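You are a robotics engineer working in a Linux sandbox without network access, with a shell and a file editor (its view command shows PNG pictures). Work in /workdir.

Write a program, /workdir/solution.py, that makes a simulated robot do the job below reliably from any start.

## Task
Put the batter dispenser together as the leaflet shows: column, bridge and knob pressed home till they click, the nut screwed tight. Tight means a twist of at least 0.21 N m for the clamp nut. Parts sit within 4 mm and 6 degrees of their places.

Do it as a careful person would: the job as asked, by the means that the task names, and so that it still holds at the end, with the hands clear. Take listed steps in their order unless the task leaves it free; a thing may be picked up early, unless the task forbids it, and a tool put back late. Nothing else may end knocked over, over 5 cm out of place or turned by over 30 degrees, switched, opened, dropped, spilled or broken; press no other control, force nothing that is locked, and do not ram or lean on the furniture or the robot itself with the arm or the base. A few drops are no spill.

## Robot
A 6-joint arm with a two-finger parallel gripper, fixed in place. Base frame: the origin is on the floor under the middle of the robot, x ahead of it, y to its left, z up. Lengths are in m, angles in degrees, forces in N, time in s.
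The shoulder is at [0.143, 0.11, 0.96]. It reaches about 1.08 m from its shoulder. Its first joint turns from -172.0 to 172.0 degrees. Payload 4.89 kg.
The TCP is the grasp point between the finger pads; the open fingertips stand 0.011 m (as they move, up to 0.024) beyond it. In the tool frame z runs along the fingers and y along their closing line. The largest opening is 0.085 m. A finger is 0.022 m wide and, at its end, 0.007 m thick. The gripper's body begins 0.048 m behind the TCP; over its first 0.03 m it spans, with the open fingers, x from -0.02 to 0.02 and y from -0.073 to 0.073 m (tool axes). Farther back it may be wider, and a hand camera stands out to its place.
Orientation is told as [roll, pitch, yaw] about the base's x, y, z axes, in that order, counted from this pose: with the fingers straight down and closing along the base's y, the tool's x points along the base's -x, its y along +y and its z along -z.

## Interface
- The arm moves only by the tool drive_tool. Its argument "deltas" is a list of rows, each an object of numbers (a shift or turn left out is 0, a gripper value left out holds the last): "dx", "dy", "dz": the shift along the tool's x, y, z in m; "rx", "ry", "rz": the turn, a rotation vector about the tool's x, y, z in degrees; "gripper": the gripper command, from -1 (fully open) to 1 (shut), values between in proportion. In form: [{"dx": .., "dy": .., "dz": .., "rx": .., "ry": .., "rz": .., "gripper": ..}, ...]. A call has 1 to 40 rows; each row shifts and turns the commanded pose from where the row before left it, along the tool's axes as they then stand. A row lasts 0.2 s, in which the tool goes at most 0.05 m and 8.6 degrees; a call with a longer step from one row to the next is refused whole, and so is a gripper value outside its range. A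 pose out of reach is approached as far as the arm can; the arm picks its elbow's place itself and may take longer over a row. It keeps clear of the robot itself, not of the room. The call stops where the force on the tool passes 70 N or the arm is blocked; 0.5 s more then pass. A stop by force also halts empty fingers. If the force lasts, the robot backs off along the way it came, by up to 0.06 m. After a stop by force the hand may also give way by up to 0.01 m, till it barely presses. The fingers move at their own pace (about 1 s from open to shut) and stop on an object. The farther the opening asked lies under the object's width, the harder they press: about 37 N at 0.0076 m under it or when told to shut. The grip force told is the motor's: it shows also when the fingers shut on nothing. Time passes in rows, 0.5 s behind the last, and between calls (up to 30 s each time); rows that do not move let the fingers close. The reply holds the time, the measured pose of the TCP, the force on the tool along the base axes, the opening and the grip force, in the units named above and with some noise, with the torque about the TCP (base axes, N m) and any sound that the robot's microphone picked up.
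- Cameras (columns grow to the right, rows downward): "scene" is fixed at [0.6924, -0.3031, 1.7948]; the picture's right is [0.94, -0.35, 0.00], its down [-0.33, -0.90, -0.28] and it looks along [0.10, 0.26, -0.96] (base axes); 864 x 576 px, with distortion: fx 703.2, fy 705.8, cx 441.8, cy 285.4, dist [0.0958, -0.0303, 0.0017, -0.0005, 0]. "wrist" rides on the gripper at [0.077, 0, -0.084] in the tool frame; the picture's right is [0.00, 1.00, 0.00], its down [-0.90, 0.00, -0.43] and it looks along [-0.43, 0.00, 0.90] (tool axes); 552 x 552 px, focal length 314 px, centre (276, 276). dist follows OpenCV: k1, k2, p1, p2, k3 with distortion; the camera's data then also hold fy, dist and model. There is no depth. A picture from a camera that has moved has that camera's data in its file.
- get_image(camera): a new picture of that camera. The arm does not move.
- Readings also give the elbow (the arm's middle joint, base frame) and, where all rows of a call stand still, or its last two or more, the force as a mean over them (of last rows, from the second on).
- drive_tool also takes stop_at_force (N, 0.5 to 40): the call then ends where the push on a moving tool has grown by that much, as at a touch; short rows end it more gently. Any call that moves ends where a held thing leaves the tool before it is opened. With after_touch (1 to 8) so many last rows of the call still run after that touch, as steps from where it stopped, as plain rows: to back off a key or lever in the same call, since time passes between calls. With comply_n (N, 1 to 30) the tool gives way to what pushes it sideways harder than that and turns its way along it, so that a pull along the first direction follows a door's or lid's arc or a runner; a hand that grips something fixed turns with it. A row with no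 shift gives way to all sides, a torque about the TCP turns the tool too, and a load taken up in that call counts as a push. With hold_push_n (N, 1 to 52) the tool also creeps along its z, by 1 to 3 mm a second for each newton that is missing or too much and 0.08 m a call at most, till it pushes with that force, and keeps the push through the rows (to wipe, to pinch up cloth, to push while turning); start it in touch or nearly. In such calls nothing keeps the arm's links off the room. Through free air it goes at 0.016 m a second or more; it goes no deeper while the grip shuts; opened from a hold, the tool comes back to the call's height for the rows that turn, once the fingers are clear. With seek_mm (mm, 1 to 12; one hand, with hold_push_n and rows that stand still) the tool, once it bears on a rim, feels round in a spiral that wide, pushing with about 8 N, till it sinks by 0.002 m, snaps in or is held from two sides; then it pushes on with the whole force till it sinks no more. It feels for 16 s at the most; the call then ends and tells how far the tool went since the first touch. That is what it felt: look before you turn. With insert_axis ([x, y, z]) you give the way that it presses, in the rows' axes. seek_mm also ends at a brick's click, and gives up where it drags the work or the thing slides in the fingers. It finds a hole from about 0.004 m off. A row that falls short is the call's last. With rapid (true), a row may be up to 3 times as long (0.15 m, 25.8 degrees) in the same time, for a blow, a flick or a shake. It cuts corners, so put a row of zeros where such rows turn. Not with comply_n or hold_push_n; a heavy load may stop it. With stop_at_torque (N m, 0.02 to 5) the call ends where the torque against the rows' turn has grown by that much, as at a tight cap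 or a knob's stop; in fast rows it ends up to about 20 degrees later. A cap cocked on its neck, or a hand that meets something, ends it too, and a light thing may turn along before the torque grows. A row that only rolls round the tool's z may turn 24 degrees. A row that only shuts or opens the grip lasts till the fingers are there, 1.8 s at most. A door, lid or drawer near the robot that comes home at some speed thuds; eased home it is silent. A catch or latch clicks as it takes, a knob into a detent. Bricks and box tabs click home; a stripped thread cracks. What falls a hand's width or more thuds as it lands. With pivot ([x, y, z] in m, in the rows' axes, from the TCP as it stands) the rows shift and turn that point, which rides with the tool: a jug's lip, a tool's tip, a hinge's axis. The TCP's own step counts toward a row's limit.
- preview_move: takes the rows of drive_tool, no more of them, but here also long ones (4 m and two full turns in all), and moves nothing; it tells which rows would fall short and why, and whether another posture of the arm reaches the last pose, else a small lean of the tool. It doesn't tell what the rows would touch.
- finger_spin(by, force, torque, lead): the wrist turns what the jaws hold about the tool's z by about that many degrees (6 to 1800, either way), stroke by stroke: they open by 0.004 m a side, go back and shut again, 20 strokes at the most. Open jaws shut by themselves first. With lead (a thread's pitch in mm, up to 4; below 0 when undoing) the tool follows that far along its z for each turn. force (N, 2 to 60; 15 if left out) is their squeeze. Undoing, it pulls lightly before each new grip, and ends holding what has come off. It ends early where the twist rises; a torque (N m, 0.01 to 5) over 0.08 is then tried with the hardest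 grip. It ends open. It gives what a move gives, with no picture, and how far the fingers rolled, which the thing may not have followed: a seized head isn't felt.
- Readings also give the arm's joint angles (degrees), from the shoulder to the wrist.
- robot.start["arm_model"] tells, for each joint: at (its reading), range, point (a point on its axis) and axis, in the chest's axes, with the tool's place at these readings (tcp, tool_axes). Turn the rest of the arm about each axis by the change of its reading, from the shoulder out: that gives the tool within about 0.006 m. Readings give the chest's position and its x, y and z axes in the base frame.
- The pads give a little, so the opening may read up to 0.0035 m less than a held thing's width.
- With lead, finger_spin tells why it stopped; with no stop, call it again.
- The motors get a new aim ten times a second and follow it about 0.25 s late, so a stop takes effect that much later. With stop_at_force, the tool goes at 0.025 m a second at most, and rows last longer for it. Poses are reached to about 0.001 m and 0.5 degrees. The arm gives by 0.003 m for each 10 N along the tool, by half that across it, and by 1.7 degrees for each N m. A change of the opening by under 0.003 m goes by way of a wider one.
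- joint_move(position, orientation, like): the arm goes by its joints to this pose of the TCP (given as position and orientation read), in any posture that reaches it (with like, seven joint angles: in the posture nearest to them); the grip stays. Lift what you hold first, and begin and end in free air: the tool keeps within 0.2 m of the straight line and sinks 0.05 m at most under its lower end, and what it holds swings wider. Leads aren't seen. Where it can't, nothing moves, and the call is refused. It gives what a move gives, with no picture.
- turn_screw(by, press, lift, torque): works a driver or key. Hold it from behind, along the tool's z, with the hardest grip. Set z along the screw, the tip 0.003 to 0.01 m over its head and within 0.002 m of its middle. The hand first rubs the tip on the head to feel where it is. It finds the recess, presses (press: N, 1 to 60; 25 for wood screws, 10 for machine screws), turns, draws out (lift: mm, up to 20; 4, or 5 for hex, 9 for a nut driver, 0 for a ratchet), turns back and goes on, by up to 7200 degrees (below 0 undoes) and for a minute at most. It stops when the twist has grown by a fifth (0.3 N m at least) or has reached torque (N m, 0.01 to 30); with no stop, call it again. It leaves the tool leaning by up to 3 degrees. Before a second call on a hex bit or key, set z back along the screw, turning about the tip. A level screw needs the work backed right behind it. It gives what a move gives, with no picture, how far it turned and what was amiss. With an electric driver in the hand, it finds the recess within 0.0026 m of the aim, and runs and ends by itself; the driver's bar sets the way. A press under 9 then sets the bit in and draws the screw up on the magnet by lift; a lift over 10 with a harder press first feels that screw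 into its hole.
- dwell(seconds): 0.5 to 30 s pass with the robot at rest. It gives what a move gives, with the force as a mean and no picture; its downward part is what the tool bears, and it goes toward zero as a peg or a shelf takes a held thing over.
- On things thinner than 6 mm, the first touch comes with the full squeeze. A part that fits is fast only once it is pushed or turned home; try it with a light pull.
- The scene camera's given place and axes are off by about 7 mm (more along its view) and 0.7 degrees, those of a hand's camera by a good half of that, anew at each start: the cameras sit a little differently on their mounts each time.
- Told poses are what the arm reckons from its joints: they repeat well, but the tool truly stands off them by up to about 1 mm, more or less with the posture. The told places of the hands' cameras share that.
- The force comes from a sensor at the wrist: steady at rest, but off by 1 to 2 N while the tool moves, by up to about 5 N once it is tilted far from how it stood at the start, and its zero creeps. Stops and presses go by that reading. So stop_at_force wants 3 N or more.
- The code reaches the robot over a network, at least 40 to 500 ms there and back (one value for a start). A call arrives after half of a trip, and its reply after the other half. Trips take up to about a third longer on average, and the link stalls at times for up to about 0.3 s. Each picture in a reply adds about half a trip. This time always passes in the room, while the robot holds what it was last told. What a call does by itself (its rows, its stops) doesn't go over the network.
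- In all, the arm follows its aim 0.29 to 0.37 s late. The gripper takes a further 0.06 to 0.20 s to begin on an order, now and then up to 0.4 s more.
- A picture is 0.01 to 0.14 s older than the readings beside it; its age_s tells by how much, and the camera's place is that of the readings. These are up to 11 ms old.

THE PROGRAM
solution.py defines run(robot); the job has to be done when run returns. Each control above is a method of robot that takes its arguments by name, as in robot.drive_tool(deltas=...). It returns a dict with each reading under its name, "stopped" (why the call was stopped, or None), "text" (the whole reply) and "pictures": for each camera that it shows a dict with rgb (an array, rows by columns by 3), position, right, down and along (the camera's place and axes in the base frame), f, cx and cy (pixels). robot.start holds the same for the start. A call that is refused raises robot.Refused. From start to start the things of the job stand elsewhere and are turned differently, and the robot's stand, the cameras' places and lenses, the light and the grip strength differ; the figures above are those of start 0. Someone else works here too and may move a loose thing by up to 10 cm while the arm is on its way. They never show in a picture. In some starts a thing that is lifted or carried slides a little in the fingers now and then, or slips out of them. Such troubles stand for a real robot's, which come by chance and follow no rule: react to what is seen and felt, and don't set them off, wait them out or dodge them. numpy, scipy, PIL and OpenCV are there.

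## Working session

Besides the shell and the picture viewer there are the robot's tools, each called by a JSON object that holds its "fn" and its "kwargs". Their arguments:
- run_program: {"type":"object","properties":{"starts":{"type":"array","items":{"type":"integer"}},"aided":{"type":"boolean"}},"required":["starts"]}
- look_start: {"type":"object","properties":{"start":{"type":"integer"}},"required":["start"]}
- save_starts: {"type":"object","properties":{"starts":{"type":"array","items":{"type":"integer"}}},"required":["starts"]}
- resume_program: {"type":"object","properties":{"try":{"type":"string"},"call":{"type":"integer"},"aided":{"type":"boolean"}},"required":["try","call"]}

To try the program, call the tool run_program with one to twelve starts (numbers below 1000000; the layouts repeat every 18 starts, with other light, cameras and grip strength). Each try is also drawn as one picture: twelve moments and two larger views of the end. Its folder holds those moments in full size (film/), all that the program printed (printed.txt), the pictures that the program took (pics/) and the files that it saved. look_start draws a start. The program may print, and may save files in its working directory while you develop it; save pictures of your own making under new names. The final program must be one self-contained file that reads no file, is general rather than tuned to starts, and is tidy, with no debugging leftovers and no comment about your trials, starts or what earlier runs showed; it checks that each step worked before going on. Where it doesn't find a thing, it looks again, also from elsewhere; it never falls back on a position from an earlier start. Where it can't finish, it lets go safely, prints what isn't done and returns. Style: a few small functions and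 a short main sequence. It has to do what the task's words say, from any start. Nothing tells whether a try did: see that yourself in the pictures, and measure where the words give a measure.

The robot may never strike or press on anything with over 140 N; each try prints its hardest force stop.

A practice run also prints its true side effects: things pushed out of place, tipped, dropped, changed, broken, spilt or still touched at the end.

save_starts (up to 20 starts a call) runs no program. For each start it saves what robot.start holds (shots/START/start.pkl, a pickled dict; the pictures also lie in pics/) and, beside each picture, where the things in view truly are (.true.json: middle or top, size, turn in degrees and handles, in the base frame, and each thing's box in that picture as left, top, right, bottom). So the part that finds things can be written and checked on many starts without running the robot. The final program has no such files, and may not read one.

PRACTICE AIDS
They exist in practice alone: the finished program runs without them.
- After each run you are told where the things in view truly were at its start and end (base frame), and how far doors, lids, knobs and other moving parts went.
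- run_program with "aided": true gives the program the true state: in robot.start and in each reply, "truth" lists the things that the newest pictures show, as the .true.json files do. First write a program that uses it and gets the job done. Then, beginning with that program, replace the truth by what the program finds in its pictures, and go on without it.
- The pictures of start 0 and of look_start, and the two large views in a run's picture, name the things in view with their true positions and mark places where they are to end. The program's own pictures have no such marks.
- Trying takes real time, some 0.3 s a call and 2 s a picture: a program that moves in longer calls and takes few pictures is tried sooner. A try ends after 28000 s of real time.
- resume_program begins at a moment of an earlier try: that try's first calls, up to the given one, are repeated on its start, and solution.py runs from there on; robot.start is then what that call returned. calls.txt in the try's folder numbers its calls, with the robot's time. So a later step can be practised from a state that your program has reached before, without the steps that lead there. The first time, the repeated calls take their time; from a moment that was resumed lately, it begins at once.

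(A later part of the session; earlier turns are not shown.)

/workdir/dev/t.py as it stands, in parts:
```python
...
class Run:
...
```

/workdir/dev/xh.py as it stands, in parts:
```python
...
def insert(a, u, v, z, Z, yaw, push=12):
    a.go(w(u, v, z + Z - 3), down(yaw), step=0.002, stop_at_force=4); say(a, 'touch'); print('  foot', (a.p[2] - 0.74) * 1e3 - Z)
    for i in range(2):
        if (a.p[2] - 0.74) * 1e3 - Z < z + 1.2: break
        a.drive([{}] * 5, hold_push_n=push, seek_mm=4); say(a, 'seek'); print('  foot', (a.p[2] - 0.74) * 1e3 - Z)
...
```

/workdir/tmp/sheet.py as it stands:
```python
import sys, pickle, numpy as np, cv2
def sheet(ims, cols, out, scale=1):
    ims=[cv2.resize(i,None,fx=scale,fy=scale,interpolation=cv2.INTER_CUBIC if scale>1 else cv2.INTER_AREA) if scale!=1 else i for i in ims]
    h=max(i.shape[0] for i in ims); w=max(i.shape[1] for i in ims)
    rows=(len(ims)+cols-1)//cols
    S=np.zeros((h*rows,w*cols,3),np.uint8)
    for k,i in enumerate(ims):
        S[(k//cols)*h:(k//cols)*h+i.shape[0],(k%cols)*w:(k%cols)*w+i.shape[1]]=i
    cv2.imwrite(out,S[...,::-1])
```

```bash
cd /workdir; cat dev/src/e_find.py dev/src/f_plan.py dev/src/g_job.py dev/src/z_dev.py dev/t.py tmp/sh.py
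```

```text
# ---------------------------------------------------------------- finding the things

BENCH_HEIGHT = 740
BORNE_OUT = 0.4


def recognise(arm, name, guesses, views):
    """Fit the guesses to the pictures, and note the best as the thing's place if the pictures bear it out."""
    shape, others = SHAPES[name], arm.things(name)
    if name == "arm":
        fits = [fit(shape, guess, views, others, (6, 6, 8, 10, 10, 5), (9, 6, 4, 3, 2))[0] for guess in guesses]
    else:
        turn = 0 if name in PARTS and PARTS[name].grips is ROUND else 3
        fits = [fit(shape, guess, views, others, (4, 4, 0.2, 0, 0, turn))[0] for guess in guesses]
    score, frame = max(((support(shape, f, views, others), f) for f in fits), key=lambda pair: pair[0], default=(0, None))
    dev_seen(arm, name, frame, score, views)  # DEV
    if score > BORNE_OUT:
        arm.places[name] = frame
    return score > BORNE_OUT


def nearby(arm, name, frame, views, radius=9):
    """The likeliest frame of the thing within a small shift and turn of the given one."""
    spots = frame[:3, 3] + grid(*[np.arange(-radius, radius + 1, 1.0)] * 2)
    turns = (0,) if name in PARTS and PARTS[name].grips is ROUND else range(-6, 7, 2)
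    frames = np.vstack([spread(frame @ pose(rz=turn), spots) for turn in turns])
    return likeliest(SHAPES[name], frames, views, arm.things(name))[1]


def search(arm, name, views):
    """Find a part in the pictures: where it was last, or else anywhere on and around the board."""
    last = arm.places.pop(name, None)
    if last is not None and recognise(arm, name, [nearby(arm, name, last, views)], views):
        return True
    spots = grid(np.arange(-480, 480, 2.5), np.arange(-200, 300, 2.5))
    spots[:, 2] = 8 * (abs(spots[:, :2]) < (240, 80)).all(axis=1)
    spots = put(arm.places["board"], spots)
    spots = spots[distances(arm.things("bench", "board"), spots + (0, 0, 9), 6) >= 6]
    turns = (0,) if PARTS[name].grips is ROUND else range(0, PARTS[name].symmetry, 6)
    guesses = sweep(name, spots, turns, views)[:5]
    if name == "arm":
        tilts = [pose(z=12, rx=rx, ry=ry) for rx, ry in product((-16, 0, 16), (-9, 0, 9))]
        guesses += [guess @ pose(rz=turn) @ tilt for guess in guesses[:2] for turn in (0, 180) for tilt in tilts]
    return recognise(arm, name, guesses, views)


def survey(arm, needed, views=()):
    """Look over the board and find the parts that are still loose; look from elsewhere till the needed ones are found."""
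    names = sorted(set(PARTS) - set(arm.built), key=lambda name: (PARTS[name].home is None, name))
    for turn, aside in ((0, 0), (80, 60), (-80, -50)):
        spots = put(arm.places["board"], np.array([(-260, aside, 0), (0, aside - 30, 0), (250, aside - 40, 0)]))
        views = [*views, *(view for spot in spots for view in arm.look_at(spot, 230, [turn]))]
        dev_survey(arm, views)  # DEV
        names = [name for name in names if not search(arm, name, views)]
        if not set(names) & set(needed):
            return
        views = []
    raise Trouble(f"the {' and the '.join(names)} can't be found")


def find_base(arm):
    """Find the base in the scene camera's picture, moving the arm out of the way if need be."""
    spots = grid(np.arange(-300, 1200, 4), np.arange(-1000, 1000, 4), [BENCH_HEIGHT])
    picture = arm.robot.start["pictures"]["scene"]
    for swing in (30, -60, 0):
        views = [View(picture)]
        if recognise(arm, "base", sweep("base", spots, range(0, 360, 5), views)[:6], views):
            return
        arm.travel(pose(rz=swing) @ drawn_in(pose(z=max(0, 1200 - arm.tool[2, 3])) @ arm.tool))
        picture = arm.robot.get_image(camera="scene")["pictures"]["scene"]
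    raise Trouble("the base can't be found")


def set_board(arm, board):
    arm.places.update(bench=board, board=board)
    arm.places.update({name: board @ part.home for name, part in PARTS.items() if part.home is not None})


def calibrate(arm):
    """Look at the base from several sides, to learn its place and how the hand camera sits on its mount."""
    set_board(arm, arm.places["base"] @ pose(y=-175))
    views = arm.look_at(arm.places["base"][:3, 3], 250)
    base = arm.places["base"] = nearby(arm, "base", arm.places["base"], views, radius=36)
    set_board(arm, base @ pose(y=-175))
    middle = put(base, np.array([0, 0, 20]))
    views += arm.look_at(middle, 130, lean=35)
    rolled = arm.look_at(middle, 85, (-135, -45, 45, 135))
    views += rolled
    dev_calibration(arm, views)  # DEV
    # Views that differ only by the last joint share the arm's own error, so they have the last word on the mount.
    for some, tilt, reaches in ((views, 0, (30, 22, 16, 11, 7, 5)), (views, 0, (4, 3, 2)), (rolled, 0.3, (3, 2, 2))):
        base, shift = fit(SHAPES["base"], base, some, arm.things("base"), (10, 10, 10, tilt, tilt, 2), reaches,
                          mount_slack=(4, 4, 4, 0.4, 0.4, 0.4))
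        arm.mount = arm.mount @ shift
        for view in views:
            view.frame = view.frame @ shift
        dev_note("mount", numbers(arm.mount) * (1, 1, 1, 10, 10, 10), numbers(base))  # DEV
    base = pose(*numbers(base)[:3], rz=numbers(base)[5])
    if not recognise(arm, "base", [base], views):
        raise Trouble("the hand camera doesn't show the base")
    set_board(arm, base @ pose(y=-175))
    if not recognise(arm, "board", [nearby(arm, "board", arm.places["board"], views, radius=30)], views):
        raise Trouble("the hand camera doesn't show the draining board")
    set_board(arm, arm.places["board"])
    return views


# ---------------------------------------------------------------- choosing a grip

BACK, LIFT, HOVER, SLACK = 70, 32, 12, 14
LEANS = (0, 7, 14, 21, 28, 35, 42, 48)


def grasp(grip, width, band, lean):
    """The tool's frame for a grip, leaning about the closing line, with no corner of a fingertip below the band."""
    inset = min(13, (band[1] - band[0]) / 2)
    height = band[0] + inset * np.cos(np.radians(lean)) + 11 * abs(np.sin(np.radians(lean)))
    return grip @ pose(z=height, ry=lean) @ DOWN @ pose(z=inset - fingertip(width))


def room(tool, width, rise, own, others):
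    """How much room the hand has to come to a grip on the thing `own`, and to rise from there; below 0 if none."""
    shut, wide = skin(hand(width)), skin(hand(width + SLACK))
    if abs(posture(tool).roll) > ROLL or posture(pose(z=rise + 5) @ tool).stretch > STRETCH:
        return -1
    checks = [(tool @ pose(z=-back), wide, [own] + others) for back in (0, BACK + 5, 25, 50)]
    checks += [(pose(z=up) @ tool, shut, others) for up in (0, rise / 2, rise)]
    if any(clearance(*check, limit=2) < 0.7 for check in checks):
        return -1
    return clearance(tool @ pose(z=-12), wide, others, limit=12)


def plan(arm, name):
    """The grip with the least lean that has room both at the part and at its seat. Gives it, and the seat to go with it."""
    part, start, others = PARTS[name], arm.places[name], arm.things(name)
    options, at_seat = [], {}
    for lean in LEANS:
        for grip, side in product(part.grips, {lean, -lean}):
            tool = grasp(grip, part.width, part.band, side)
            here = room(start @ tool, part.width, LIFT, (SHAPES[name], start), others)
            for turn in range(0, 360, part.symmetry) if here > 0 else ():
                seat = arm.places["base"] @ part.seat @ pose(rz=turn)
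                key = tuple(np.round(seat @ tool, 2).ravel())
                if key not in at_seat:
                    at_seat[key] = room(seat @ tool, part.width, part.entry + HOVER, (SHAPES[name], seat), others)
                if at_seat[key] > 0:
                    rolls = abs(posture(start @ tool).roll) + abs(posture(seat @ tool).roll)
                    cost = lean / 7 + rolls / 400 + (5 if turn and part.grips is not ROUND else 0)
                    options.append((min(here, 9) + min(at_seat[key], 9) - cost, tool, turn))
        if options and max(option[0] for option in options) > 16.5 - lean / 7:
            break
    if not options:
        raise Trouble(f"there is no way to grip the {name}")
    return max(options, key=lambda option: option[0])[1:]


# ---------------------------------------------------------------- the job

TIGHT = 0.27
STROKE = 112


def apart(a, b):
    """The shift and the turn between two frames."""
    change = numbers(inv(a) @ b)
    return norm(change[:3]), norm(change[3:])


def approach(arm, name):
    """Bring the open hand before the part and see that it is there. Gives the grip, and the part's turn at its seat."""
    arm.grip(PARTS[name].width + SLACK)
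    for _ in range(5):
        if name not in arm.places:
            survey(arm, [name])
        expected = arm.places[name]
        tool, turn = plan(arm, name)
        views = [arm.look(expected @ tool @ pose(z=-BACK))]
        if not recognise(arm, name, [nearby(arm, name, expected, views)], views):
            del arm.places[name]
        elif max(apart(expected, arm.places[name])) < 4:
            return tool, turn
    raise Trouble(f"the {name} isn't where it was seen")


def pick(arm, name):
    """Grip the part and lift it. Gives its turn at its seat."""
    part = PARTS[name]
    tool, turn = approach(arm, name)
    goal = arm.places[name] @ tool
    for back, step in ((BACK - 8, 4), (8, 5), (0, 2)):
        if arm.move(goal @ pose(z=-back), step, stop_at_force=5):
            raise Trouble(f"the fingers met something on their way to the {name}")
    arm.grip(0)
    dev_note("grip", name, arm.opening, arm.reply["grip_force"], numbers(inv(goal) @ arm.tool))  # DEV
    if abs(arm.opening - part.width) > 3:
        raise Trouble(f"the fingers missed the {name}")
    arm.held, arm.in_hand = name, inv(tool)
    dev_shot(arm, "gripped")  # DEV
    if arm.move(pose(z=LIFT) @ arm.tool, 6):
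        raise Trouble(f"the {name} didn't come up")
    return turn


def check_grip(arm, view):
    """See how the held part sits in the fingers."""
    name, pads = arm.held, arm.tool @ pose(z=fingertip(arm.opening) - 8)
    shape, others = SHAPES[name], arm.things()
    frame = fit(shape, arm.tool @ arm.in_hand, [view], others, (1, 0.6, 0.15, 0.4, 1, 0.4), pivot=pads)[0]
    score = support(shape, frame, [view], others)
    dev_held(arm, frame, pads, score, view)  # DEV
    arm.in_hand = inv(arm.tool) @ frame


def seat_of(arm, name, turn, view=None):
    """The part's seat: above the part that guides it as the picture shows that, and turned as the base is."""
    guide, base = PARTS[name].guide, arm.places["base"]
    if view:
        others = arm.things(guide) + [(SHAPES[name], arm.tool @ arm.in_hand)]
        frame = fit(SHAPES[guide], arm.places[guide], [view], others, (1, 1, 0, 0, 0, 0))[0]
        score = support(SHAPES[guide], frame, [view], others)
        dev_guide(arm, guide, frame, score, view)  # DEV
        if score > BORNE_OUT:
            arm.places[guide] = frame
    seat = base @ PARTS[name].seat
    if guide != "base":
        seat[:2, 3] += (arm.places[guide] - base @ PARTS[guide].seat)[:2, 3]
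    return seat @ pose(rz=turn)


def lower(arm, seat, entry):
    """Lower the held part onto its seat, feeling for the way in where it bears on a rim. Tells whether it got there."""
    def height():
        return (arm.tool @ arm.in_hand - seat)[2, 3]

    goal = seat @ inv(arm.in_hand)
    arm.move(pose(z=entry + 7) @ goal, 3)
    arm.move(pose(z=entry + 3) @ goal, 2)
    arm.move(pose(z=-3) @ goal, 2, stop_at_force=4)
    dev_touch(arm, "touch", seat)  # DEV
    for _ in range(3):
        if height() < 2 or arm.opening < 2:
            return True
        arm.send([{}] * 5, hold_push_n=10, seek_mm=4, insert_axis=(-arm.tool[2, :3]).tolist())
        dev_touch(arm, "seek", seat)  # DEV
    return height() < 2


def let_go(arm, width):
    arm.grip(width + SLACK)
    arm.held = None
    arm.move(drawn_in(arm.tool @ pose(z=-BACK)), 8, rest=2)


def place(arm, name, turn):
    """Put the held part on its seat, let go, and see that it sits there."""
    part = PARTS[name]
    arm.travel(pose(z=part.entry + HOVER) @ seat_of(arm, name, turn) @ inv(arm.in_hand))
    view = arm.look()
    check_grip(arm, view)
    seat = seat_of(arm, name, turn, view)
    clicks = arm.clicks
    seated = lower(arm, seat, part.entry)
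    if name in CLICKING and arm.clicks <= clicks:
        arm.move(pose(z=-5) @ arm.tool, 0.7, stop_at_force=12)
        dev_touch(arm, "push", seat)  # DEV
    let_go(arm, part.width)
    arm.places[name] = seat
    views = [arm.look()]
    seen = recognise(arm, name, [seat], views)
    dev_note("placed", name, seated, seen, numbers(inv(seat) @ arm.places[name]), "clicks", arm.clicks)  # DEV
    arm.built.append(name)


def twist(arm):
    """The torque with which the hand turns the nut clockwise."""
    return arm.reply["moment"][2]


def stroke(arm, nut):
    """The poses of the tool for one stroke round the nut, as upright as the arm's reach allows."""
    width, others = PARTS["nut"].width, arm.things("nut")
    for lean, middle in product(LEANS, sorted(ROUND, key=lambda grip: abs(posture(nut @ grip @ DOWN).roll))):
        tool = grasp(middle, width, (5.5, 18), lean)
        frames = [nut @ pose(rz=turn) @ tool for turn in np.linspace(STROKE / 2, -STROKE / 2, 15)]
        if all(room(frame, width, 8, (SHAPES["nut"], nut), others) > 0 for frame in frames[::7] + frames[3::8]):
            return frames
    raise Trouble("the arm can't turn the nut")


def screw(arm):
    """Run the nut down stroke by stroke, then tighten it."""
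    width = PARTS["nut"].width
    nut = arm.places["base"] @ NUT_SEAT
    nut[:2, 3] = arm.places["nut"][:2, 3]
    frames = stroke(arm, nut)
    arm.travel(frames[0] @ pose(z=-40))
    arm.move(frames[0], 4, stop_at_force=5)
    for count in range(30):
        arm.grip(width - 4.5)
        dev_touch(arm, f"shut {count}", nut)  # DEV
        free = twist(arm)
        stopped = arm.follow(frames[1:], stop_at_torque=0.1)
        dev_touch(arm, "turned", nut)  # DEV
        if stopped and twist(arm) - free > 0.06:
            break
        arm.grip(width + 8)
        arm.move(frames[0]) if stopped else arm.follow(frames[-2::-1])
    arm.grip(width + 8)
    arm.follow(frames[min(range(15), key=lambda i: apart(frames[i], arm.tool)[1])::-1])
    arm.grip(0)
    free = twist(arm)
    axis = nut @ pose(rz=-1.5) @ inv(nut)
    for _ in range(12):
        arm.follow([axis @ arm.tool, axis @ axis @ arm.tool])
        dev_touch(arm, "tighten", nut)  # DEV
        if twist(arm) - free > TIGHT:
            break
    let_go(arm, width)
    arm.places["nut"] = nut


def press(arm, name, top):
    """Press on the top of a part with the shut fingertips, to make it click home."""
    spot = arm.places[name] @ pose(z=top)
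    own, others = (SHAPES[name], pose(z=-3) @ arm.places[name]), arm.things(name)
    arm.grip(0)
    for lean, grip in product(LEANS, sorted(ROUND, key=lambda grip: abs(posture(spot @ grip @ DOWN).roll))):
        tool = spot @ grip @ pose(ry=lean) @ DOWN @ pose(x=11 if lean else 0, z=-fingertip(0))
        if room(pose(z=1) @ tool, 0, 15, own, others) > 5:
            arm.travel(pose(z=15) @ tool)
            arm.move(pose(z=-7) @ tool, 1, stop_at_force=12)
            dev_touch(arm, "press", spot)  # DEV
            arm.move(pose(z=15) @ tool, 2)
            return
    raise Trouble(f"the arm can't press on the {name}")


def run(robot):
    arm = Arm(robot)
    find_base(arm)
    survey(arm, PARTS, calibrate(arm))
    for name in PARTS:
        place(arm, name, pick(arm, name))
        if name == "nut":
            screw(arm)
        if "column" in arm.built and arm.clicks < sum(name in arm.built for name in CLICKING):
            press(arm, "column", 170)
    arm.travel(drawn_in(pose(z=60) @ arm.tool @ pose(z=-100)))


import pickle, time, traceback
np.set_printoptions(suppress=True, precision=1, linewidth=170, floatmode="fixed")
DEV = dict(pics=[], log=[], truth={}, t0=time.process_time(), arm=None, calls=0)
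NAMES = {'drip pan': 'pan', 'drip grate': 'grate', 'ring arm': 'arm', 'batter hopper': 'hopper', 'plunger rod': 'rod', 'return spring': 'spring',
         'stand column': 'column', 'clamp nut': 'nut', 'guide bridge': 'bridge', 'plunger knob': 'knob', 'draining board': 'board'}
MIDDLE = {'hopper': (16, 0, 53.5)}
def dev_note(*a):
    clock = DEV['arm'].reply['clock'] if DEV['arm'] else 0
    print(f"[{clock:.0f} #{DEV['calls']} p{len(DEV['pics']) - 1}]", *[round(float(x), 2) if isinstance(x, float) else x for x in a], flush=True)
def dev_truth(r):
    for t in r.get('truth') or []:
        if t['name'] in NAMES: DEV['truth'][NAMES[t['name']]] = t
def dev_reply(arm):
    DEV['arm'] = arm
    if arm.reply.get('heard'): dev_note('HEARD', arm.reply['heard'])
    s = arm.reply['stopped']
    if s and 'as was asked' not in s: dev_note('STOP', s[:200])
def dev_error(name, frame):
    t = DEV['truth'].get(name)
    if t is None or frame is None: return ''
    mid = np.array(MIDDLE.get(name, (SHAPES[name].low + SHAPES[name].high) / 2))
    return f"err {put(frame, mid) - np.array(t['centre']) * 1000} tilt {np.degrees(np.arccos(min(1, frame[2, 2]))):.0f}/{t['tilt']}"
def dev_log(kind, arm, name, frame, views, **more):
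    DEV['log'].append(dict(kind=kind, name=name, frame=frame, pics=[getattr(v, 'index', -1) for v in views], places=dict(arm.places), held=arm.held,
                           in_hand=arm.in_hand, mount=arm.mount, tool=arm.tool, truth=dict(DEV['truth']), **more))
def dev_seen(arm, name, frame, score, views):
    dev_log('seen', arm, name, frame, views, score=score)
    last = arm.places.get(name)
    dev_note('seen', name, float(score), '' if frame is None or last is None else numbers(inv(last) @ frame), dev_error(name, frame))
def dev_survey(arm, views): dev_log('survey', arm, None, None, views)
def dev_calibration(arm, views): dev_log('calibration', arm, None, None, views)
def dev_shot(arm, tag):
    dev_log(tag, arm, arm.held, arm.tool @ arm.in_hand, [arm.look()])
def dev_held(arm, frame, pads, score, view):
    dev_log('held', arm, arm.held, frame, [view], score=score)
    dev_note('held', arm.held, float(score), numbers(inv(pads) @ frame @ inv(arm.tool @ arm.in_hand) @ pads), dev_error(arm.held, frame))
def dev_guide(arm, name, frame, score, view):
    dev_log('guide', arm, name, frame, [view], score=score)
    dev_note('guide', name, float(score), numbers(inv(arm.places[name]) @ frame)[:2], dev_error(name, frame))
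def dev_touch(arm, tag, seat):
    at = arm.tool @ arm.in_hand if arm.held else arm.tool
    dev_note(tag, (at - seat)[:3, 3], 'F', np.array(arm.reply['wrist_force']), 'M', np.array(arm.reply['moment']) * 100, 'o', arm.opening, 'stop' if arm.reply['stopped'] else '')
_look = Arm.look
def look(self, tool=None):
    v = _look(self, tool); v.index = len(DEV['pics']) - 1
    return v
Arm.look = look
class Spy:
    def __init__(s, robot): s.robot = robot; s.start = robot.start; s.Refused = robot.Refused; dev_truth(robot.start)
    def __getattr__(s, k):
        def call(**a):
            r = getattr(s.robot, k)(**a); DEV['calls'] += 1; dev_truth(r)
            if k == 'get_image':
                p = dict(r['pictures'][a['camera']]); p['rgb'] = cv2.imencode('.png', p['rgb'])[1]
                DEV['pics'].append(dict(p, tool=DEV['arm'].tool, opening=DEV['arm'].opening, truth=r.get('truth')))
            return r
        return call
_run = run
def run(robot):
    try: _run(Spy(robot))
    except Exception: print(traceback.format_exc()[-600:])
    dev_note('cpu', time.process_time() - DEV['t0'])
    print('\n' * 40 + '.' * 3000)
    pickle.dump(dict(pics=DEV['pics'], log=DEV['log']), open('log.pkl', 'wb'))
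import sys, pickle, time, json; sys.path[:0]=['/workdir/tmp','/workdir/dev']
from lib import *
from sheet import sheet
np.set_printoptions(suppress=True, precision=2, linewidth=160)
def over(v, items, others=(), k=4, pad=14, box=None, gam=0.75, dots=True):
    px=[v.project(f, v.visible(s,f,[o for o in list(items)+list(others) if o[0] is not s])[:,:3]) for s,f in items]
    px=np.concatenate(px)
    if box is None:
        if not len(px): return np.zeros((50,50,3),np.uint8)
        box=(int(max(0,px.real.min()-pad)),int(max(0,px.imag.min()-pad)),int(px.real.max()+pad),int(px.imag.max()+pad))
    x0,y0,x1,y1=box
    if k>20: k=k/max(x1-x0,y1-y0)
    im=cv2.resize((255*(np.clip(v.image[y0:y1,x0:x1],0,255)/255)**gam).astype(np.uint8),None,fx=k,fy=k,interpolation=cv2.INTER_CUBIC)
    if dots:
      for u in (px-(x0+1j*y0)+.5+.5j)*k-.5-.5j: cv2.circle(im,(int(u.real*8),int(u.imag*8)),9,(255,255,0),-1,cv2.LINE_AA,3)
    return im
import glob
class Run:
    def __init__(s, n):
        a=str(n).split('_'); s.dir=glob.glob(f'/workdir/runs/{int(a[0]):03d}_'+('start'+a[1] if len(a)>1 else '*'))[0]; d=pickle.load(open(s.dir+'/log.pkl','rb')); s.pics=d['pics']; s.log=d['log']; s.mount=s.log[-1]['mount']
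    def view(s,i,mount=None):
        p=dict(s.pics[i]); p['rgb']=cv2.imdecode(p['rgb'],1)
        if 'dist' in p: return View(p)
        v=View(p,[(hand(p['opening']),p['tool'])]); v.frame=v.frame@(s.mount if mount is None else mount); v.index=i; v.tool=p['tool']; v.opening=p['opening']; v.truth={NAMES[t['name']]:t for t in p['truth'] or [] if t['name'] in NAMES}; return v
    def others(s,e):
        o=[(SHAPES[k],f) for k,f in e['places'].items() if k not in (e['name'],e['held'])]
        if e['held'] and e['held']!=e['name']: o.append((SHAPES[e['held']],e['tool']@e['in_hand']))
        return o
    def show(s,e,k=460,full=False,j=-1,**kw):
        v=s.view(e['pics'][j]); im=over(v,[(SHAPES[e['name']],e['frame'])],s.others(e),k=k,box=(0,0,552,552) if full else None,**kw)
        cv2.putText(im,f"{e['kind']} {e['name']} p{e['pics'][j]} {e.get('score',0):.2f}",(4,14),0,0.5,(0,255,255),1); return im
import sys; sys.path.insert(0,'/workdir/dev')
from t import *
# usage: sh.py run pics(a-b,c) [full] [size] [cols]
r=Run(sys.argv[1]); want=[]
for x in sys.argv[2].split(','):
    a=list(map(int,x.split('-'))); want+=range(a[0],a[-1]+1)
full='full' in sys.argv; nums=[int(x) for x in sys.argv[3:] if x.isdigit()]
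k=nums[0] if nums else 460; cols=nums[1] if len(nums)>1 else 4
ims=[]
for i in want:
    es=[e for e in r.log if e['name'] and e['frame'] is not None and e['pics'][-1]==i]
    if 'raw' in sys.argv or not es:
        im=cv2.resize((255*(cv2.imdecode(r.pics[i]['rgb'],1)/255)**.75).astype(np.uint8),(k,k),interpolation=cv2.INTER_AREA); cv2.putText(im,f'p{i}',(4,14),0,0.5,(0,255,255),1); ims.append(im)
    else: ims+=[r.show(e,k,full,dots='nodots' not in sys.argv,pad=25) for e in es]
sheet(ims,cols,'/workdir/tmp/a.png')
```

View /workdir/start0/pics/000_scene.png

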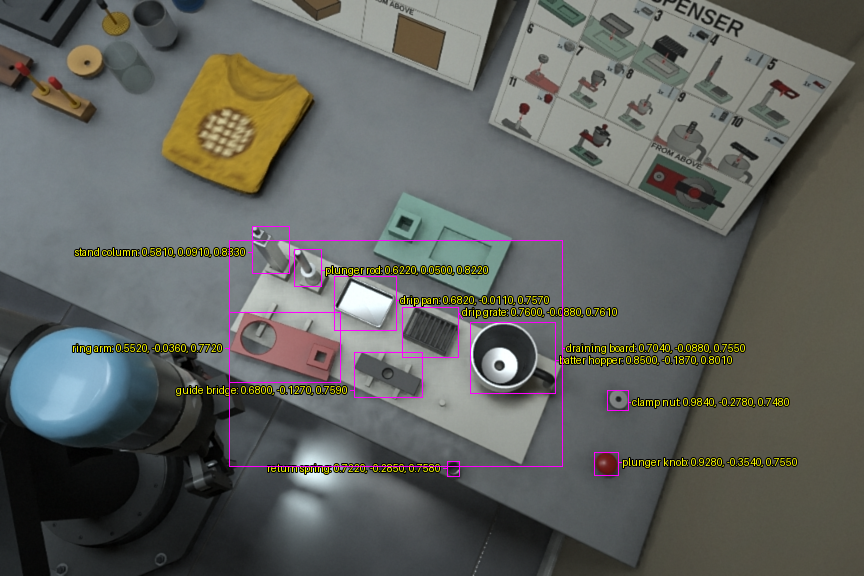

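```bash
cd /workdir; ls runs; ls runs/017_start10; grep -v '^\.*$' runs/017_start5/printed.txt | grep -v -E 'shut|turned' | cut -c1-170 | head -130
```

```text
002_start13
003_start8
004_start5
005_start5
006_start5
007_start5
008_start5
009_start5
010_start5
011_start5
012_start5
013_start5
014_start5
015_start0
016_start5
017_start10
017_start5
017_start7
calls.txt
film
film.png
log.pkl
pics
printed.txt
solution.py
[0 #0 p-1] seen base 0.81  
[40 #12 p5] mount [ 6.3 -3.4  2.0  3.1  2.8  0.1] [755.5 106.3 740.0   0.0   0.0 -45.1]
[40 #12 p5] mount [ 6.2 -3.3  1.9  3.4  3.2 -0.3] [755.4 106.3 739.9   0.0   0.0 -45.0]
[40 #12 p5] mount [ 7.1 -3.0  1.7  4.1  0.8 -1.4] [755.5 106.4 740.4  -0.1  -0.3 -45.0]
[40 #12 p5] seen base 0.8 [-9.0  1.9  0.1  0.0  0.0  0.7] 
[40 #12 p5] seen board 0.5 [-0.0 -1.0 -0.5  0.0  0.0 -0.3] err [-1.9 -0.1 -0.1] tilt 0/0
[56 #18 p8] seen bridge 0.69  err [-2.0 -0.5  0.8] tilt 0/0
[56 #18 p8] seen column 0.7  err [-1.1 -0.0  0.0] tilt 0/0
[56 #18 p8] seen grate 0.79  err [-1.1 -0.3  0.1] tilt 0/0
[56 #18 p8] seen hopper 0.63  err [-2.5  0.9  1.2] tilt 0/0
[56 #18 p8] seen pan 0.59  err [-2.0  0.0 -0.2] tilt 0/0
[56 #18 p8] seen rod 0.6  err [-1.9  0.0  0.3] tilt 0/0
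[56 #18 p8] seen arm 0.82  err [-0.9  0.0 -0.2] tilt 0/0
[56 #18 p8] seen knob 0.64  err [-1.4 -0.6  0.2] tilt 0/0
[56 #18 p8] seen nut 0.7  err [-2.0 -0.6 -0.2] tilt 0/0
[56 #18 p8] seen spring 0.69  err [-1.3 -1.9 -0.0] tilt 0/0
[94 #21 p9] seen pan 0.59 [-0.5  3.2  0.1  0.0  0.0 -0.5] err [-0.1  2.7 -0.1] tilt 0/0
[101 #25 p9] grip pan 56 41.0 [-0.7 -0.1 -0.2 -0.0  0.2  0.1]
[108 #29 p11] held pan 0.6 [ 0.2  0.3  0.1 -0.2  0.2 -0.1] err [-1.6  1.3  0.3] tilt 0/0
[108 #29 p11] guide base 0.77 [-0.1 -0.4] 
[112 #32 p11] touch [-0.2  0.2  4.8] F [-1.3  0.7  0.7] M [  0.0 -15.0   3.0] o 56 stop
[130 #33 p11] seek [-0.9 -0.2 -1.1] F [-9.7  7.5  6.5] M [  5.0 -13.0  24.0] o 56 
[135 #36 p12] seen pan 0.6 [ 0.3 -0.4 -0.1  0.0  0.0  0.6] err [0.5 0.5 0.0] tilt 0/0
[135 #36 p12] placed pan True True [ 0.3 -0.4 -0.1  0.0  0.0  0.6] clicks 0
[143 #39 p13] seen grate 0.81 [ 0.4  1.1 -0.4  0.0  0.0 -0.2] err [ 0.0  0.2 -0.3] tilt 0/0
[151 #43 p13] grip grate 48 40.5 [-0.2 -0.6  0.6  0.1 -0.3  0.0]
[157 #47 p15] held grate 0.8 [-0.4 -0.1 -0.2  0.1 -0.2 -0.0] err [ 0.2 -0.2 -0.7] tilt 0/0
[157 #47 p15] guide pan 0.51 [-0.9  0.5] err [0.3 1.5 0.0] tilt 0/0
[161 #50 p15] touch [-0.9  0.3 12.7] F [-0.3  0.1  0.0] M [-4.0 -3.0  3.0] o 48 stop
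[166 #51 p15] STOP stopped in row 5: it sank and bears again, or is held from two sides; the commanded pose is now the measured one
[166 #51 p15] seek [-0.3 -1.3 -1.0] F [-0.6 -0.8  1.2] M [15.0 -6.0  2.0] o 48 stop
[170 #54 p16] seen grate 0.72 [-1.1 -1.0 -0.0  0.0  0.0 -0.4] err [-0.2  0.6  0.1] tilt 0/0
[170 #54 p16] placed grate True True [-1.1 -1.0 -0.0  0.0  0.0 -0.4] clicks 0
[178 #57 p17] seen column 0.69 [-0.2  0.3 -0.1  0.0  0.0  0.3] err [-1.0  0.3 -0.1] tilt 0/0
[185 #61 p17] grip column 20 41.6 [ 0.1 -0.3 -0.2  0.2 -0.2  0.3]
[192 #65 p19] held column 0.35 [ 0.5  0.6  0.0 -0.4 -0.3  0.2] err [-1.4  0.3 20.2] tilt 0/0
[192 #65 p19] guide base 0.79 [-0.2 -0.1] 
[198 #68 p19] touch [ 0.3 -0.1 21.1] F [-1.4  0.9  0.9] M [ 3.0 -5.0  2.0] o 20 stop
[200 #69 p19] HEARD snap
[200 #69 p19] STOP stopped in row 5: it sank and bears again, or is held from two sides; the commanded pose is now the measured one
[200 #69 p19] seek [-0.4 -0.2 20.0] F [-1.0 -0.2  1.8] M [12.0 -1.0  0.0] o 20 stop
[205 #70 p19] STOP stopped in row 5: it sank and bears again, or is held from two sides; the commanded pose is now the measured one
[205 #70 p19] seek [ 0.4 -0.3 20.0] F [ 1.1  1.2 -2.5] M [-8.0 -2.0 -3.0] o 20 stop
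[215 #71 p19] HEARD pop
[215 #71 p19] STOP stopped in row 5: it sank and bears again, or is held from two sides; the commanded pose is now the measured one
[215 #71 p19] seek [ 0.1  0.4 19.6] F [-1.6  0.9  0.7] M [ 1.0 -6.0 -1.0] o 20 stop
[218 #72 p19] HEARD snap
[218 #72 p19] push [ 0.1  0.6 19.7] F [-4.3  1.5  9.0] M [3.0 7.0 0.0] o 20 
[222 #75 p20] seen column 0.68 [-1.1 -0.1 -0.0  0.0  0.0 -0.0] err [-1.8 -0.2  0.1] tilt 0/0
[222 #75 p20] placed column False True [-1.1 -0.1 -0.0  0.0  0.0 -0.0] clicks 1
[230 #78 p21] seen arm 0.83 [ 0.9  0.0  0.5 -0.2  0.2  0.2] err [-0.2 -0.5  0.3] tilt 0/0
[237 #82 p21] grip arm 32 41.9 [ 0.8  0.2 -0.4 -0.2  0.2 -0.1]
[244 #86 p23] held arm 0.76 [-1.3  0.0 -0.1  0.2 -0.1  0.1] err [0.2 0.2 1.0] tilt 0/0
[244 #86 p23] guide column 0.54 [0.3 0.4] err [-1.2 -0.2  0.1] tilt 0/0
[252 #89 p23] touch [ 1.0 -0.0  0.5] F [-0.4 -0.7 -1.5] M [  2.0 -17.0   2.0] o 32 stop
[256 #92 p24] seen arm 0.82 [ 0.4  0.8 -1.6 -0.4  1.6  0.8] err [-0.2  0.1 -0.5] tilt 2/2
[256 #92 p24] placed arm True True [ 0.4  0.8 -1.6 -0.4  1.6  0.8] clicks 1
[263 #95 p25] seen nut 0.51 [ 1.1  0.8 -0.0  0.0  0.0  0.0] err [-1.0  0.2 -0.2] tilt 0/0
[271 #99 p25] grip nut 28 41.7 [ 0.1  0.1  0.1 -0.3  0.3  0.0]
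[279 #103 p27] held nut 0.39 [-0.6  0.8  0.0  0.0 -0.5  0.0] err [-0.5  1.1 -0.7] tilt 1/1
[279 #103 p27] guide column 0.39 [-0.3  0.4] err [-1.2  0.3  0.1] tilt 0/0
[283 #106 p27] touch [ 0.3  0.3 -0.2] F [-1.0 -0.5  0.6] M [ 11.0 -18.0   3.0] o 28 stop
[288 #109 p28] seen nut 0.65 [ 0.3 -0.2 -0.0  0.0  0.0 -0.0] err [-1.0  0.6 -0.1] tilt 0/0
[288 #109 p28] placed nut True True [ 0.3 -0.2 -0.0  0.0  0.0 -0.0] clicks 1
[497 #189 p28] HEARD pop
[497 #189 p28] STOP stopped in row 10: the torque grew by the amount asked; the commanded pose is now the measured one
[503 #192 p28] HEARD snap
[504 #193 p28] HEARD pop
[504 #193 p28] STOP stopped in row 3: the torque grew by the amount asked; the commanded pose is now the measured one
[510 #197 p28] STOP stopped in row 4: the torque grew by the amount asked; the commanded pose is now the measured one
[514 #201 p28] STOP stopped in row 3: the torque grew by the amount asked; the commanded pose is now the measured one
[518 #204 p28] HEARD snap
[519 #205 p28] HEARD pop
[519 #205 p28] STOP stopped in row 3: the torque grew by the amount asked; the commanded pose is now the measured one
[522 #208 p28] HEARD snap
[524 #209 p28] HEARD pop
[524 #209 p28] STOP stopped in row 2: the torque grew by the amount asked; the commanded pose is now the measured one
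[528 #213 p28] HEARD snap
[528 #213 p28] STOP stopped in row 3: the torque grew by the amount asked; the commanded pose is now the measured one
[534 #217 p28] HEARD pop
[534 #217 p28] STOP stopped in row 4: the torque grew by the amount asked; the commanded pose is now the measured one
[538 #221 p28] STOP stopped in row 3: the torque grew by the amount asked; the commanded pose is now the measured one
[542 #224 p28] HEARD snap
[543 #225 p28] HEARD pop
[543 #225 p28] STOP stopped in row 3: the torque grew by the amount asked; the commanded pose is now the measured one
[547 #228 p28] HEARD snap
[548 #229 p28] HEARD pop
[548 #229 p28] STOP stopped in row 3: the torque grew by the amount asked; the commanded pose is now the measured one
[553 #234 p28] HEARD snap
[554 #235 p28] HEARD pop
[554 #235 p28] tighten [ 0.1 -0.2 30.1] F [-0.6  0.2 -0.6] M [ -7.0 -12.0  14.0] o 28 
[555 #236 p28] tighten [ 0.1 -0.2 30.1] F [-0.2 -1.4 -0.1] M [16.0 -4.0 17.0] o 28 
[556 #237 p28] tighten [ 0.1 -0.2 30.1] F [-0.3  0.3  0.3] M [-6.0 -3.0 20.0] o 28 
[557 #238 p28] tighten [ 0.1 -0.2 30.1] F [-1.5 -0.6 -0.4] M [  8.0 -21.0  26.0] o 28 
[558 #239 p28] tighten [ 0.1 -0.1 30.1] F [-1.5 -0.5 -0.6] M [  1.0 -21.0  29.0] o 28 
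[560 #240 p28] tighten [ 0.1 -0.1 30.1] F [-1.2 -0.8  0.4] M [  7.0 -15.0  37.0] o 28 
[574 #245 p28] HEARD snap
[574 #245 p28] press [-0.3  0.7 24.1] F [-0.7 -0.9  1.0] M [ 11.0 -11.0   3.0] o 0 stop
[583 #249 p29] seen hopper 0.5 [-0.1  0.6  0.5  0.0  0.0  0.4] err [-2.0  1.5  1.6] tilt 0/0
[590 #253 p29] grip hopper 4 38.6 [-0.2  0.0 -0.4 -0.3  0.0 -0.0]
[597 #257 p31] held hopper 0.52 [ 0.4  0.9  0.1  0.1 -0.3  0.1] err [-2.0  1.6  1.9] tilt 0/0
[597 #257 p31] guide arm 0.35 [-0.6 -0.5] err [ 1.0  1.2 -1.4] tilt 2/0
[604 #260 p31] touch [ 0.1  0.9 23.6] F [-1.7 -0.6 -1.9] M [ 19.0 -24.0   3.0] o 4 stop
[610 #261 p31] STOP stopped in row 5: it sank and bears again, or is held from two sides; the commanded pose is now the measured one
[610 #261 p31] seek [-0.8 -1.3  1.6] F [-1.6 -1.2  1.3] M [ 11.0 -25.0   2.0] o 4 stop
[614 #264 p32] seen hopper 0.45 [ 0.5 -1.2 -0.2  0.0  0.0 -1.6] err [0.3 1.2 0.4] tilt 0/0
[614 #264 p32] placed hopper True True [ 0.5 -1.2 -0.2  0.0  0.0 -1.6] clicks 1
[620 #267 p33] seen rod 0.61 [ 1.4  0.9 -0.0  0.0  0.0  0.0] err [-0.2 -0.3  0.2] tilt 0/0
[628 #271 p33] grip rod 12 41.6 [-0.0  0.3  0.5 -0.2  0.0 -0.4]
[635 #275 p35] held rod 0.64 [-0.2  0.4 -0.0  0.1  0.7 -0.0] err [-0.7 -0.1 -0.2] tilt 1/0
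[635 #275 p35] guide hopper 0.53 [ 0.3 -0.8] err [-0.1  0.4  0.4] tilt 0/0
[650 #279 p35] touch [ 1.3  0.0 -0.3] F [-1.4 -0.4  1.2] M [ 15.0 -13.0   2.0] o 12 stop
[654 #282 p36] seen rod 0.66 [-0.2 -0.4  0.0  0.0  0.0  0.0] err [-0.5 -0.1  0.2] tilt 0/0
[654 #282 p36] placed rod True True [-0.2 -0.4  0.0  0.0  0.0  0.0] clicks 1
[661 #285 p37] seen spring 0.63 [ 0.9  2.0 -0.1  0.0  0.0  0.0] err [-0.4  0.1 -0.1] tilt 0/0
[668 #289 p37] grip spring 20 41.8 [ 0.4  0.2 -0.2 -0.0 -0.3 -0.4]
[677 #293 p39] held spring 0.35 [-0.3  0.5  0.0 -0.0 -0.8 -0.0] err [-0.4 -0.6  0.4] tilt 1/0
[677 #293 p39] guide rod 0.58 [-0.4  0.8] err [-0.2  0.7  0.2] tilt 0/0
[690 #297 p39] touch [-0.4 -0.8 -0.3] F [-1.1 -0.9  0.5] M [ 12.0 -17.0   2.0] o 19 stop
[694 #300 p40] seen spring 0.55 [ 1.5 -0.4 -0.0  0.0  0.0  0.0] err [0.2 2.2 0.1] tilt 0/0
[694 #300 p40] placed spring True True [ 1.5 -0.4 -0.0  0.0  0.0  0.0] clicks 1
[702 #303 p41] seen bridge 0.76 [0.1 1.3 0.0 0.0 0.0 0.4] err [-1.0  0.4  0.8] tilt 0/0
[710 #307 p41] grip bridge 26 41.8 [-0.1  0.6 -0.6  0.0  0.3 -0.4]
[717 #310 p42] HEARD thud
[717 #310 p42] STOP stopped in row 20: the held thing left the tool; the commanded pose is now the measured one
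^
  File "solution.py", line 844, in run
    place(arm, name, pick(arm, name))
    ~~~~~^^^^^^^^^^^^^^^^^^^^^^^^^^^^
  File "solution.py", line 758, in place
```

```bash
cd /workdir; grep -v '^\.*$' runs/017_start7/printed.txt | grep -E 'hopper|bridge|knob|arm |press|push' | cut -c1-150 | tail -32; python - <<'E'
import sys; sys.path.insert(0,'dev')
from t import *
r=Run('17_7')
for k,t in r.log[-1]['truth'].items(): print(k,{a:b for a,b in t.items() if a not in('name','box')})
E
```

```text
[244 #82 p25] seen arm 0.91 [ 0.6  0.1 -0.5 -0.1 -0.2 -0.2] err [ 0.4 -0.5  1.1] tilt 9/9
[251 #86 p25] grip arm 32 40.9 [-0.0  0.5  0.0 -0.3  0.0  0.2]
[259 #90 p27] held arm 0.77 [-0.0  0.1  0.1  0.3 -0.2  0.0] err [ 1.5 -0.2  1.1] tilt 0/1
[271 #96 p28] seen arm 0.77 [-0.2 -0.2 -1.7  0.2  1.4 -0.1] err [ 1.0 -0.8 -0.8] tilt 1/2
[271 #96 p28] placed arm True True [-0.2 -0.2 -1.7  0.2  1.4 -0.1] clicks 1
[292 #105 p32] seen bridge 0.82  err [ 0.7 -0.4  1.1] tilt 0/0
[292 #105 p32] seen hopper 0.62  err [0.0 1.1 1.5] tilt 0/0
[292 #105 p32] seen knob 0.92  err [ 0.8 -0.2  0.4] tilt 0/0
[311 #113 p36] seen bridge 0.83  err [ 0.7 -0.3  1.1] tilt 0/0
[311 #113 p36] seen hopper 0.64  err [0.1 1.1 1.9] tilt 0/0
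[311 #113 p36] seen knob 0.9  err [ 1.0 -0.1  0.4] tilt 0/0
[620 #263 p40] press [ 0.1 -0.5 24.0] F [-0.2  0.7  1.0] M [-10.0  -4.0   1.0] o 0 stop
[628 #267 p41] seen hopper 0.51 [-0.1 -0.5  0.1  0.0  0.0  0.2] err [-0.3  1.0  2.0] tilt 0/0
[636 #271 p41] grip hopper 4 37.3 [ 0.8 -0.2 -0.5 -0.2 -0.3  0.2]
[642 #275 p43] held hopper 0.42 [-1.1 -0.0  0.0 -0.6 -0.1  0.0] err [-0.6  0.9  1.6] tilt 1/0
[642 #275 p43] guide arm 0.42 [-0.4  0.3] err [ 2.0  0.7 -1.8] tilt 1/0
[673 #282 p44] seen hopper 0.32 [ 1.2 -0.1  0.0  0.0  0.0 -1.2] err [-4.1  0.0  2.4] tilt 0/1
[673 #282 p44] placed hopper True False [-0.0  0.0  0.0  0.0  0.0 -0.0] clicks 0
[682 #285 p44] press [ 0.3  0.2 23.9] F [-0.2  0.8  0.8] M [-10.0  -4.0   1.0] o 0 stop
[705 #297 p47] guide hopper 0.55 [-0.1 -0.0] err [-1.7  0.3  0.4] tilt 0/0
[737 #308 p48] press [-0.4  0.9 23.9] F [-0.3  0.6  1.3] M [-12.0  -3.0   1.0] o 0 stop
[788 #330 p53] seen bridge 0.76 [ 0.2  0.4 -0.0  0.0  0.0 -0.2] err [ 1.1 -0.2  1.1] tilt 0/0
[795 #334 p53] grip bridge 26 40.7 [0.0 0.6 0.7 0.1 0.3 0.0]
[803 #338 p55] held bridge 0.59 [-0.4  0.2 -0.1 -0.0 -1.0  0.1] err [ 1.0 -0.2  0.3] tilt 1/0
[815 #344 p56] seen bridge 0.56 [ 2.1  0.5 -0.0  0.0  0.0 -0.8] err [-0.5  0.8  1.4] tilt 0/1
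[815 #344 p56] placed bridge True True [ 2.1  0.5 -0.0  0.0  0.0 -0.8] clicks 1
[826 #347 p56] press [-0.9  0.4 24.1] F [0.0 0.8 0.7] M [-15.0  -2.0   2.0] o 0 stop
[838 #351 p57] seen knob 0.85 [ 0.0 -0.0  0.0  0.0  0.0  0.0] err [ 1.0 -0.1  0.5] tilt 0/0
[845 #355 p57] grip knob 30 40.7 [ 0.2 -0.1 -0.4  0.2 -0.5  0.0]
[854 #359 p59] held knob 0.69 [-0.1 -0.2 -0.1 -0.1  0.4  0.0] err [ 1.4 -0.1  0.3] tilt 0/1
[863 #365 p60] seen knob 0.71 [-0.4 -0.1  0.1  0.0  0.0 -0.0] err [ 1.3 -0.3  0.1] tilt 0/0
[863 #365 p60] placed knob True True [-0.4 -0.1  0.1  0.0  0.0 -0.0] clicks 3
pan {'centre': [0.814, 0.049, 0.763], 'size': [0.08, 0.056, 0.018], 'yaw': -44.0, 'tilt': 0, 'foot_top_z': [0.754, 0.772]}
grate {'centre': [0.813, 0.049, 0.771], 'size': [0.071, 0.048, 0.026], 'yaw': -45.0, 'tilt': 0, 'foot_top_z': [0.758, 0.784]}
arm {'centre': [0.784, 0.079, 0.888], 'size': [0.147, 0.06, 0.024], 'yaw': -45.0, 'tilt': 0, 'foot_top_z': [0.876, 0.9]}
hopper {'centre': [0.827, 0.038, 0.919], 'size': [0.126, 0.09, 0.107], 'yaw': -41.0, 'tilt': 0, 'foot_top_z': [0.866, 0.973], 'handles': [[0.868, 0.002, 0.93]]}
rod {'centre': [0.813, 0.05, 0.942], 'size': [0.024, 0.024, 0.14], 'yaw': -47.0, 'tilt': 0, 'foot_top_z': [0.872, 1.012]}
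spring {'centre': [0.813, 0.05, 0.951], 'size': [0.02, 0.02, 0.036], 'yaw': -18.0, 'tilt': 0, 'foot_top_z': [0.933, 0.969]}
column {'centre': [0.747, 0.116, 0.831], 'size': [0.02, 0.02, 0.17], 'yaw': -45.0, 'tilt': 0, 'foot_top_z': [0.746, 0.916]}
nut {'centre': [0.747, 0.116, 0.908], 'size': [0.028, 0.028, 0.016], 'yaw': -103.0, 'tilt': 0, 'foot_top_z': [0.9, 0.916]}
bridge {'centre': [0.813, 0.05, 0.975], 'size': [0.098, 0.026, 0.019], 'yaw': -46.0, 'tilt': 0, 'foot_top_z': [0.965, 0.984]}
knob {'centre': [0.813, 0.05, 1.015], 'size': [0.03, 0.03, 0.03], 'yaw': 64.0, 'tilt': 0, 'foot_top_z': [1.0, 1.03]}
board {'centre': [0.668, -0.053, 0.755], 'size': [0.48, 0.16, 0.03], 'yaw': -45.0, 'tilt': 0, 'foot_top_z': [0.74, 0.77]}
```

```bash
cd /workdir; grep -v '^\.*$' runs/017_start7/printed.txt | awk -F'[][ ]' '$2>=640 && $2<=712' | cut -c1-170; python tmp/sh.py 17_7 41,43,44,47 full 500 4
```

```text
[642 #275 p43] held hopper 0.42 [-1.1 -0.0  0.0 -0.6 -0.1  0.0] err [-0.6  0.9  1.6] tilt 1/0
[642 #275 p43] guide arm 0.42 [-0.4  0.3] err [ 2.0  0.7 -1.8] tilt 1/0
[651 #278 p43] touch [-0.2  0.6  2.2] F [ 0.2  0.3 -1.7] M [ 3.0 -3.0  1.0] o 4 stop
[668 #279 p43] seek [1.8 1.7 1.3] F [-0.4 -3.1  5.8] M [-41.0 -17.0   2.0] o 4 
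[670 #280 p43] HEARD pop
[673 #282 p44] seen hopper 0.32 [ 1.2 -0.1  0.0  0.0  0.0 -1.2] err [-4.1  0.0  2.4] tilt 0/1
[673 #282 p44] placed hopper True False [-0.0  0.0  0.0  0.0  0.0 -0.0] clicks 0
[682 #285 p44] HEARD snap
[682 #285 p44] press [ 0.3  0.2 23.9] F [-0.2  0.8  0.8] M [-10.0  -4.0   1.0] o 0 stop
[690 #289 p45] seen rod 0.6 [ 0.9  0.6 -0.0  0.0  0.0  0.0] err [ 2.1 -0.7  1.2] tilt 0/0
[698 #293 p45] grip rod 12 41.2 [-0.0  0.2 -1.0 -0.2  0.1  0.3]
[705 #297 p47] held rod 0.57 [ 0.4 -0.4 -0.0  0.1  0.5  0.0] err [ 1.2 -0.0  1.9] tilt 0/0
[705 #297 p47] guide hopper 0.55 [-0.1 -0.0] err [-1.7  0.3  0.4] tilt 0/0
```

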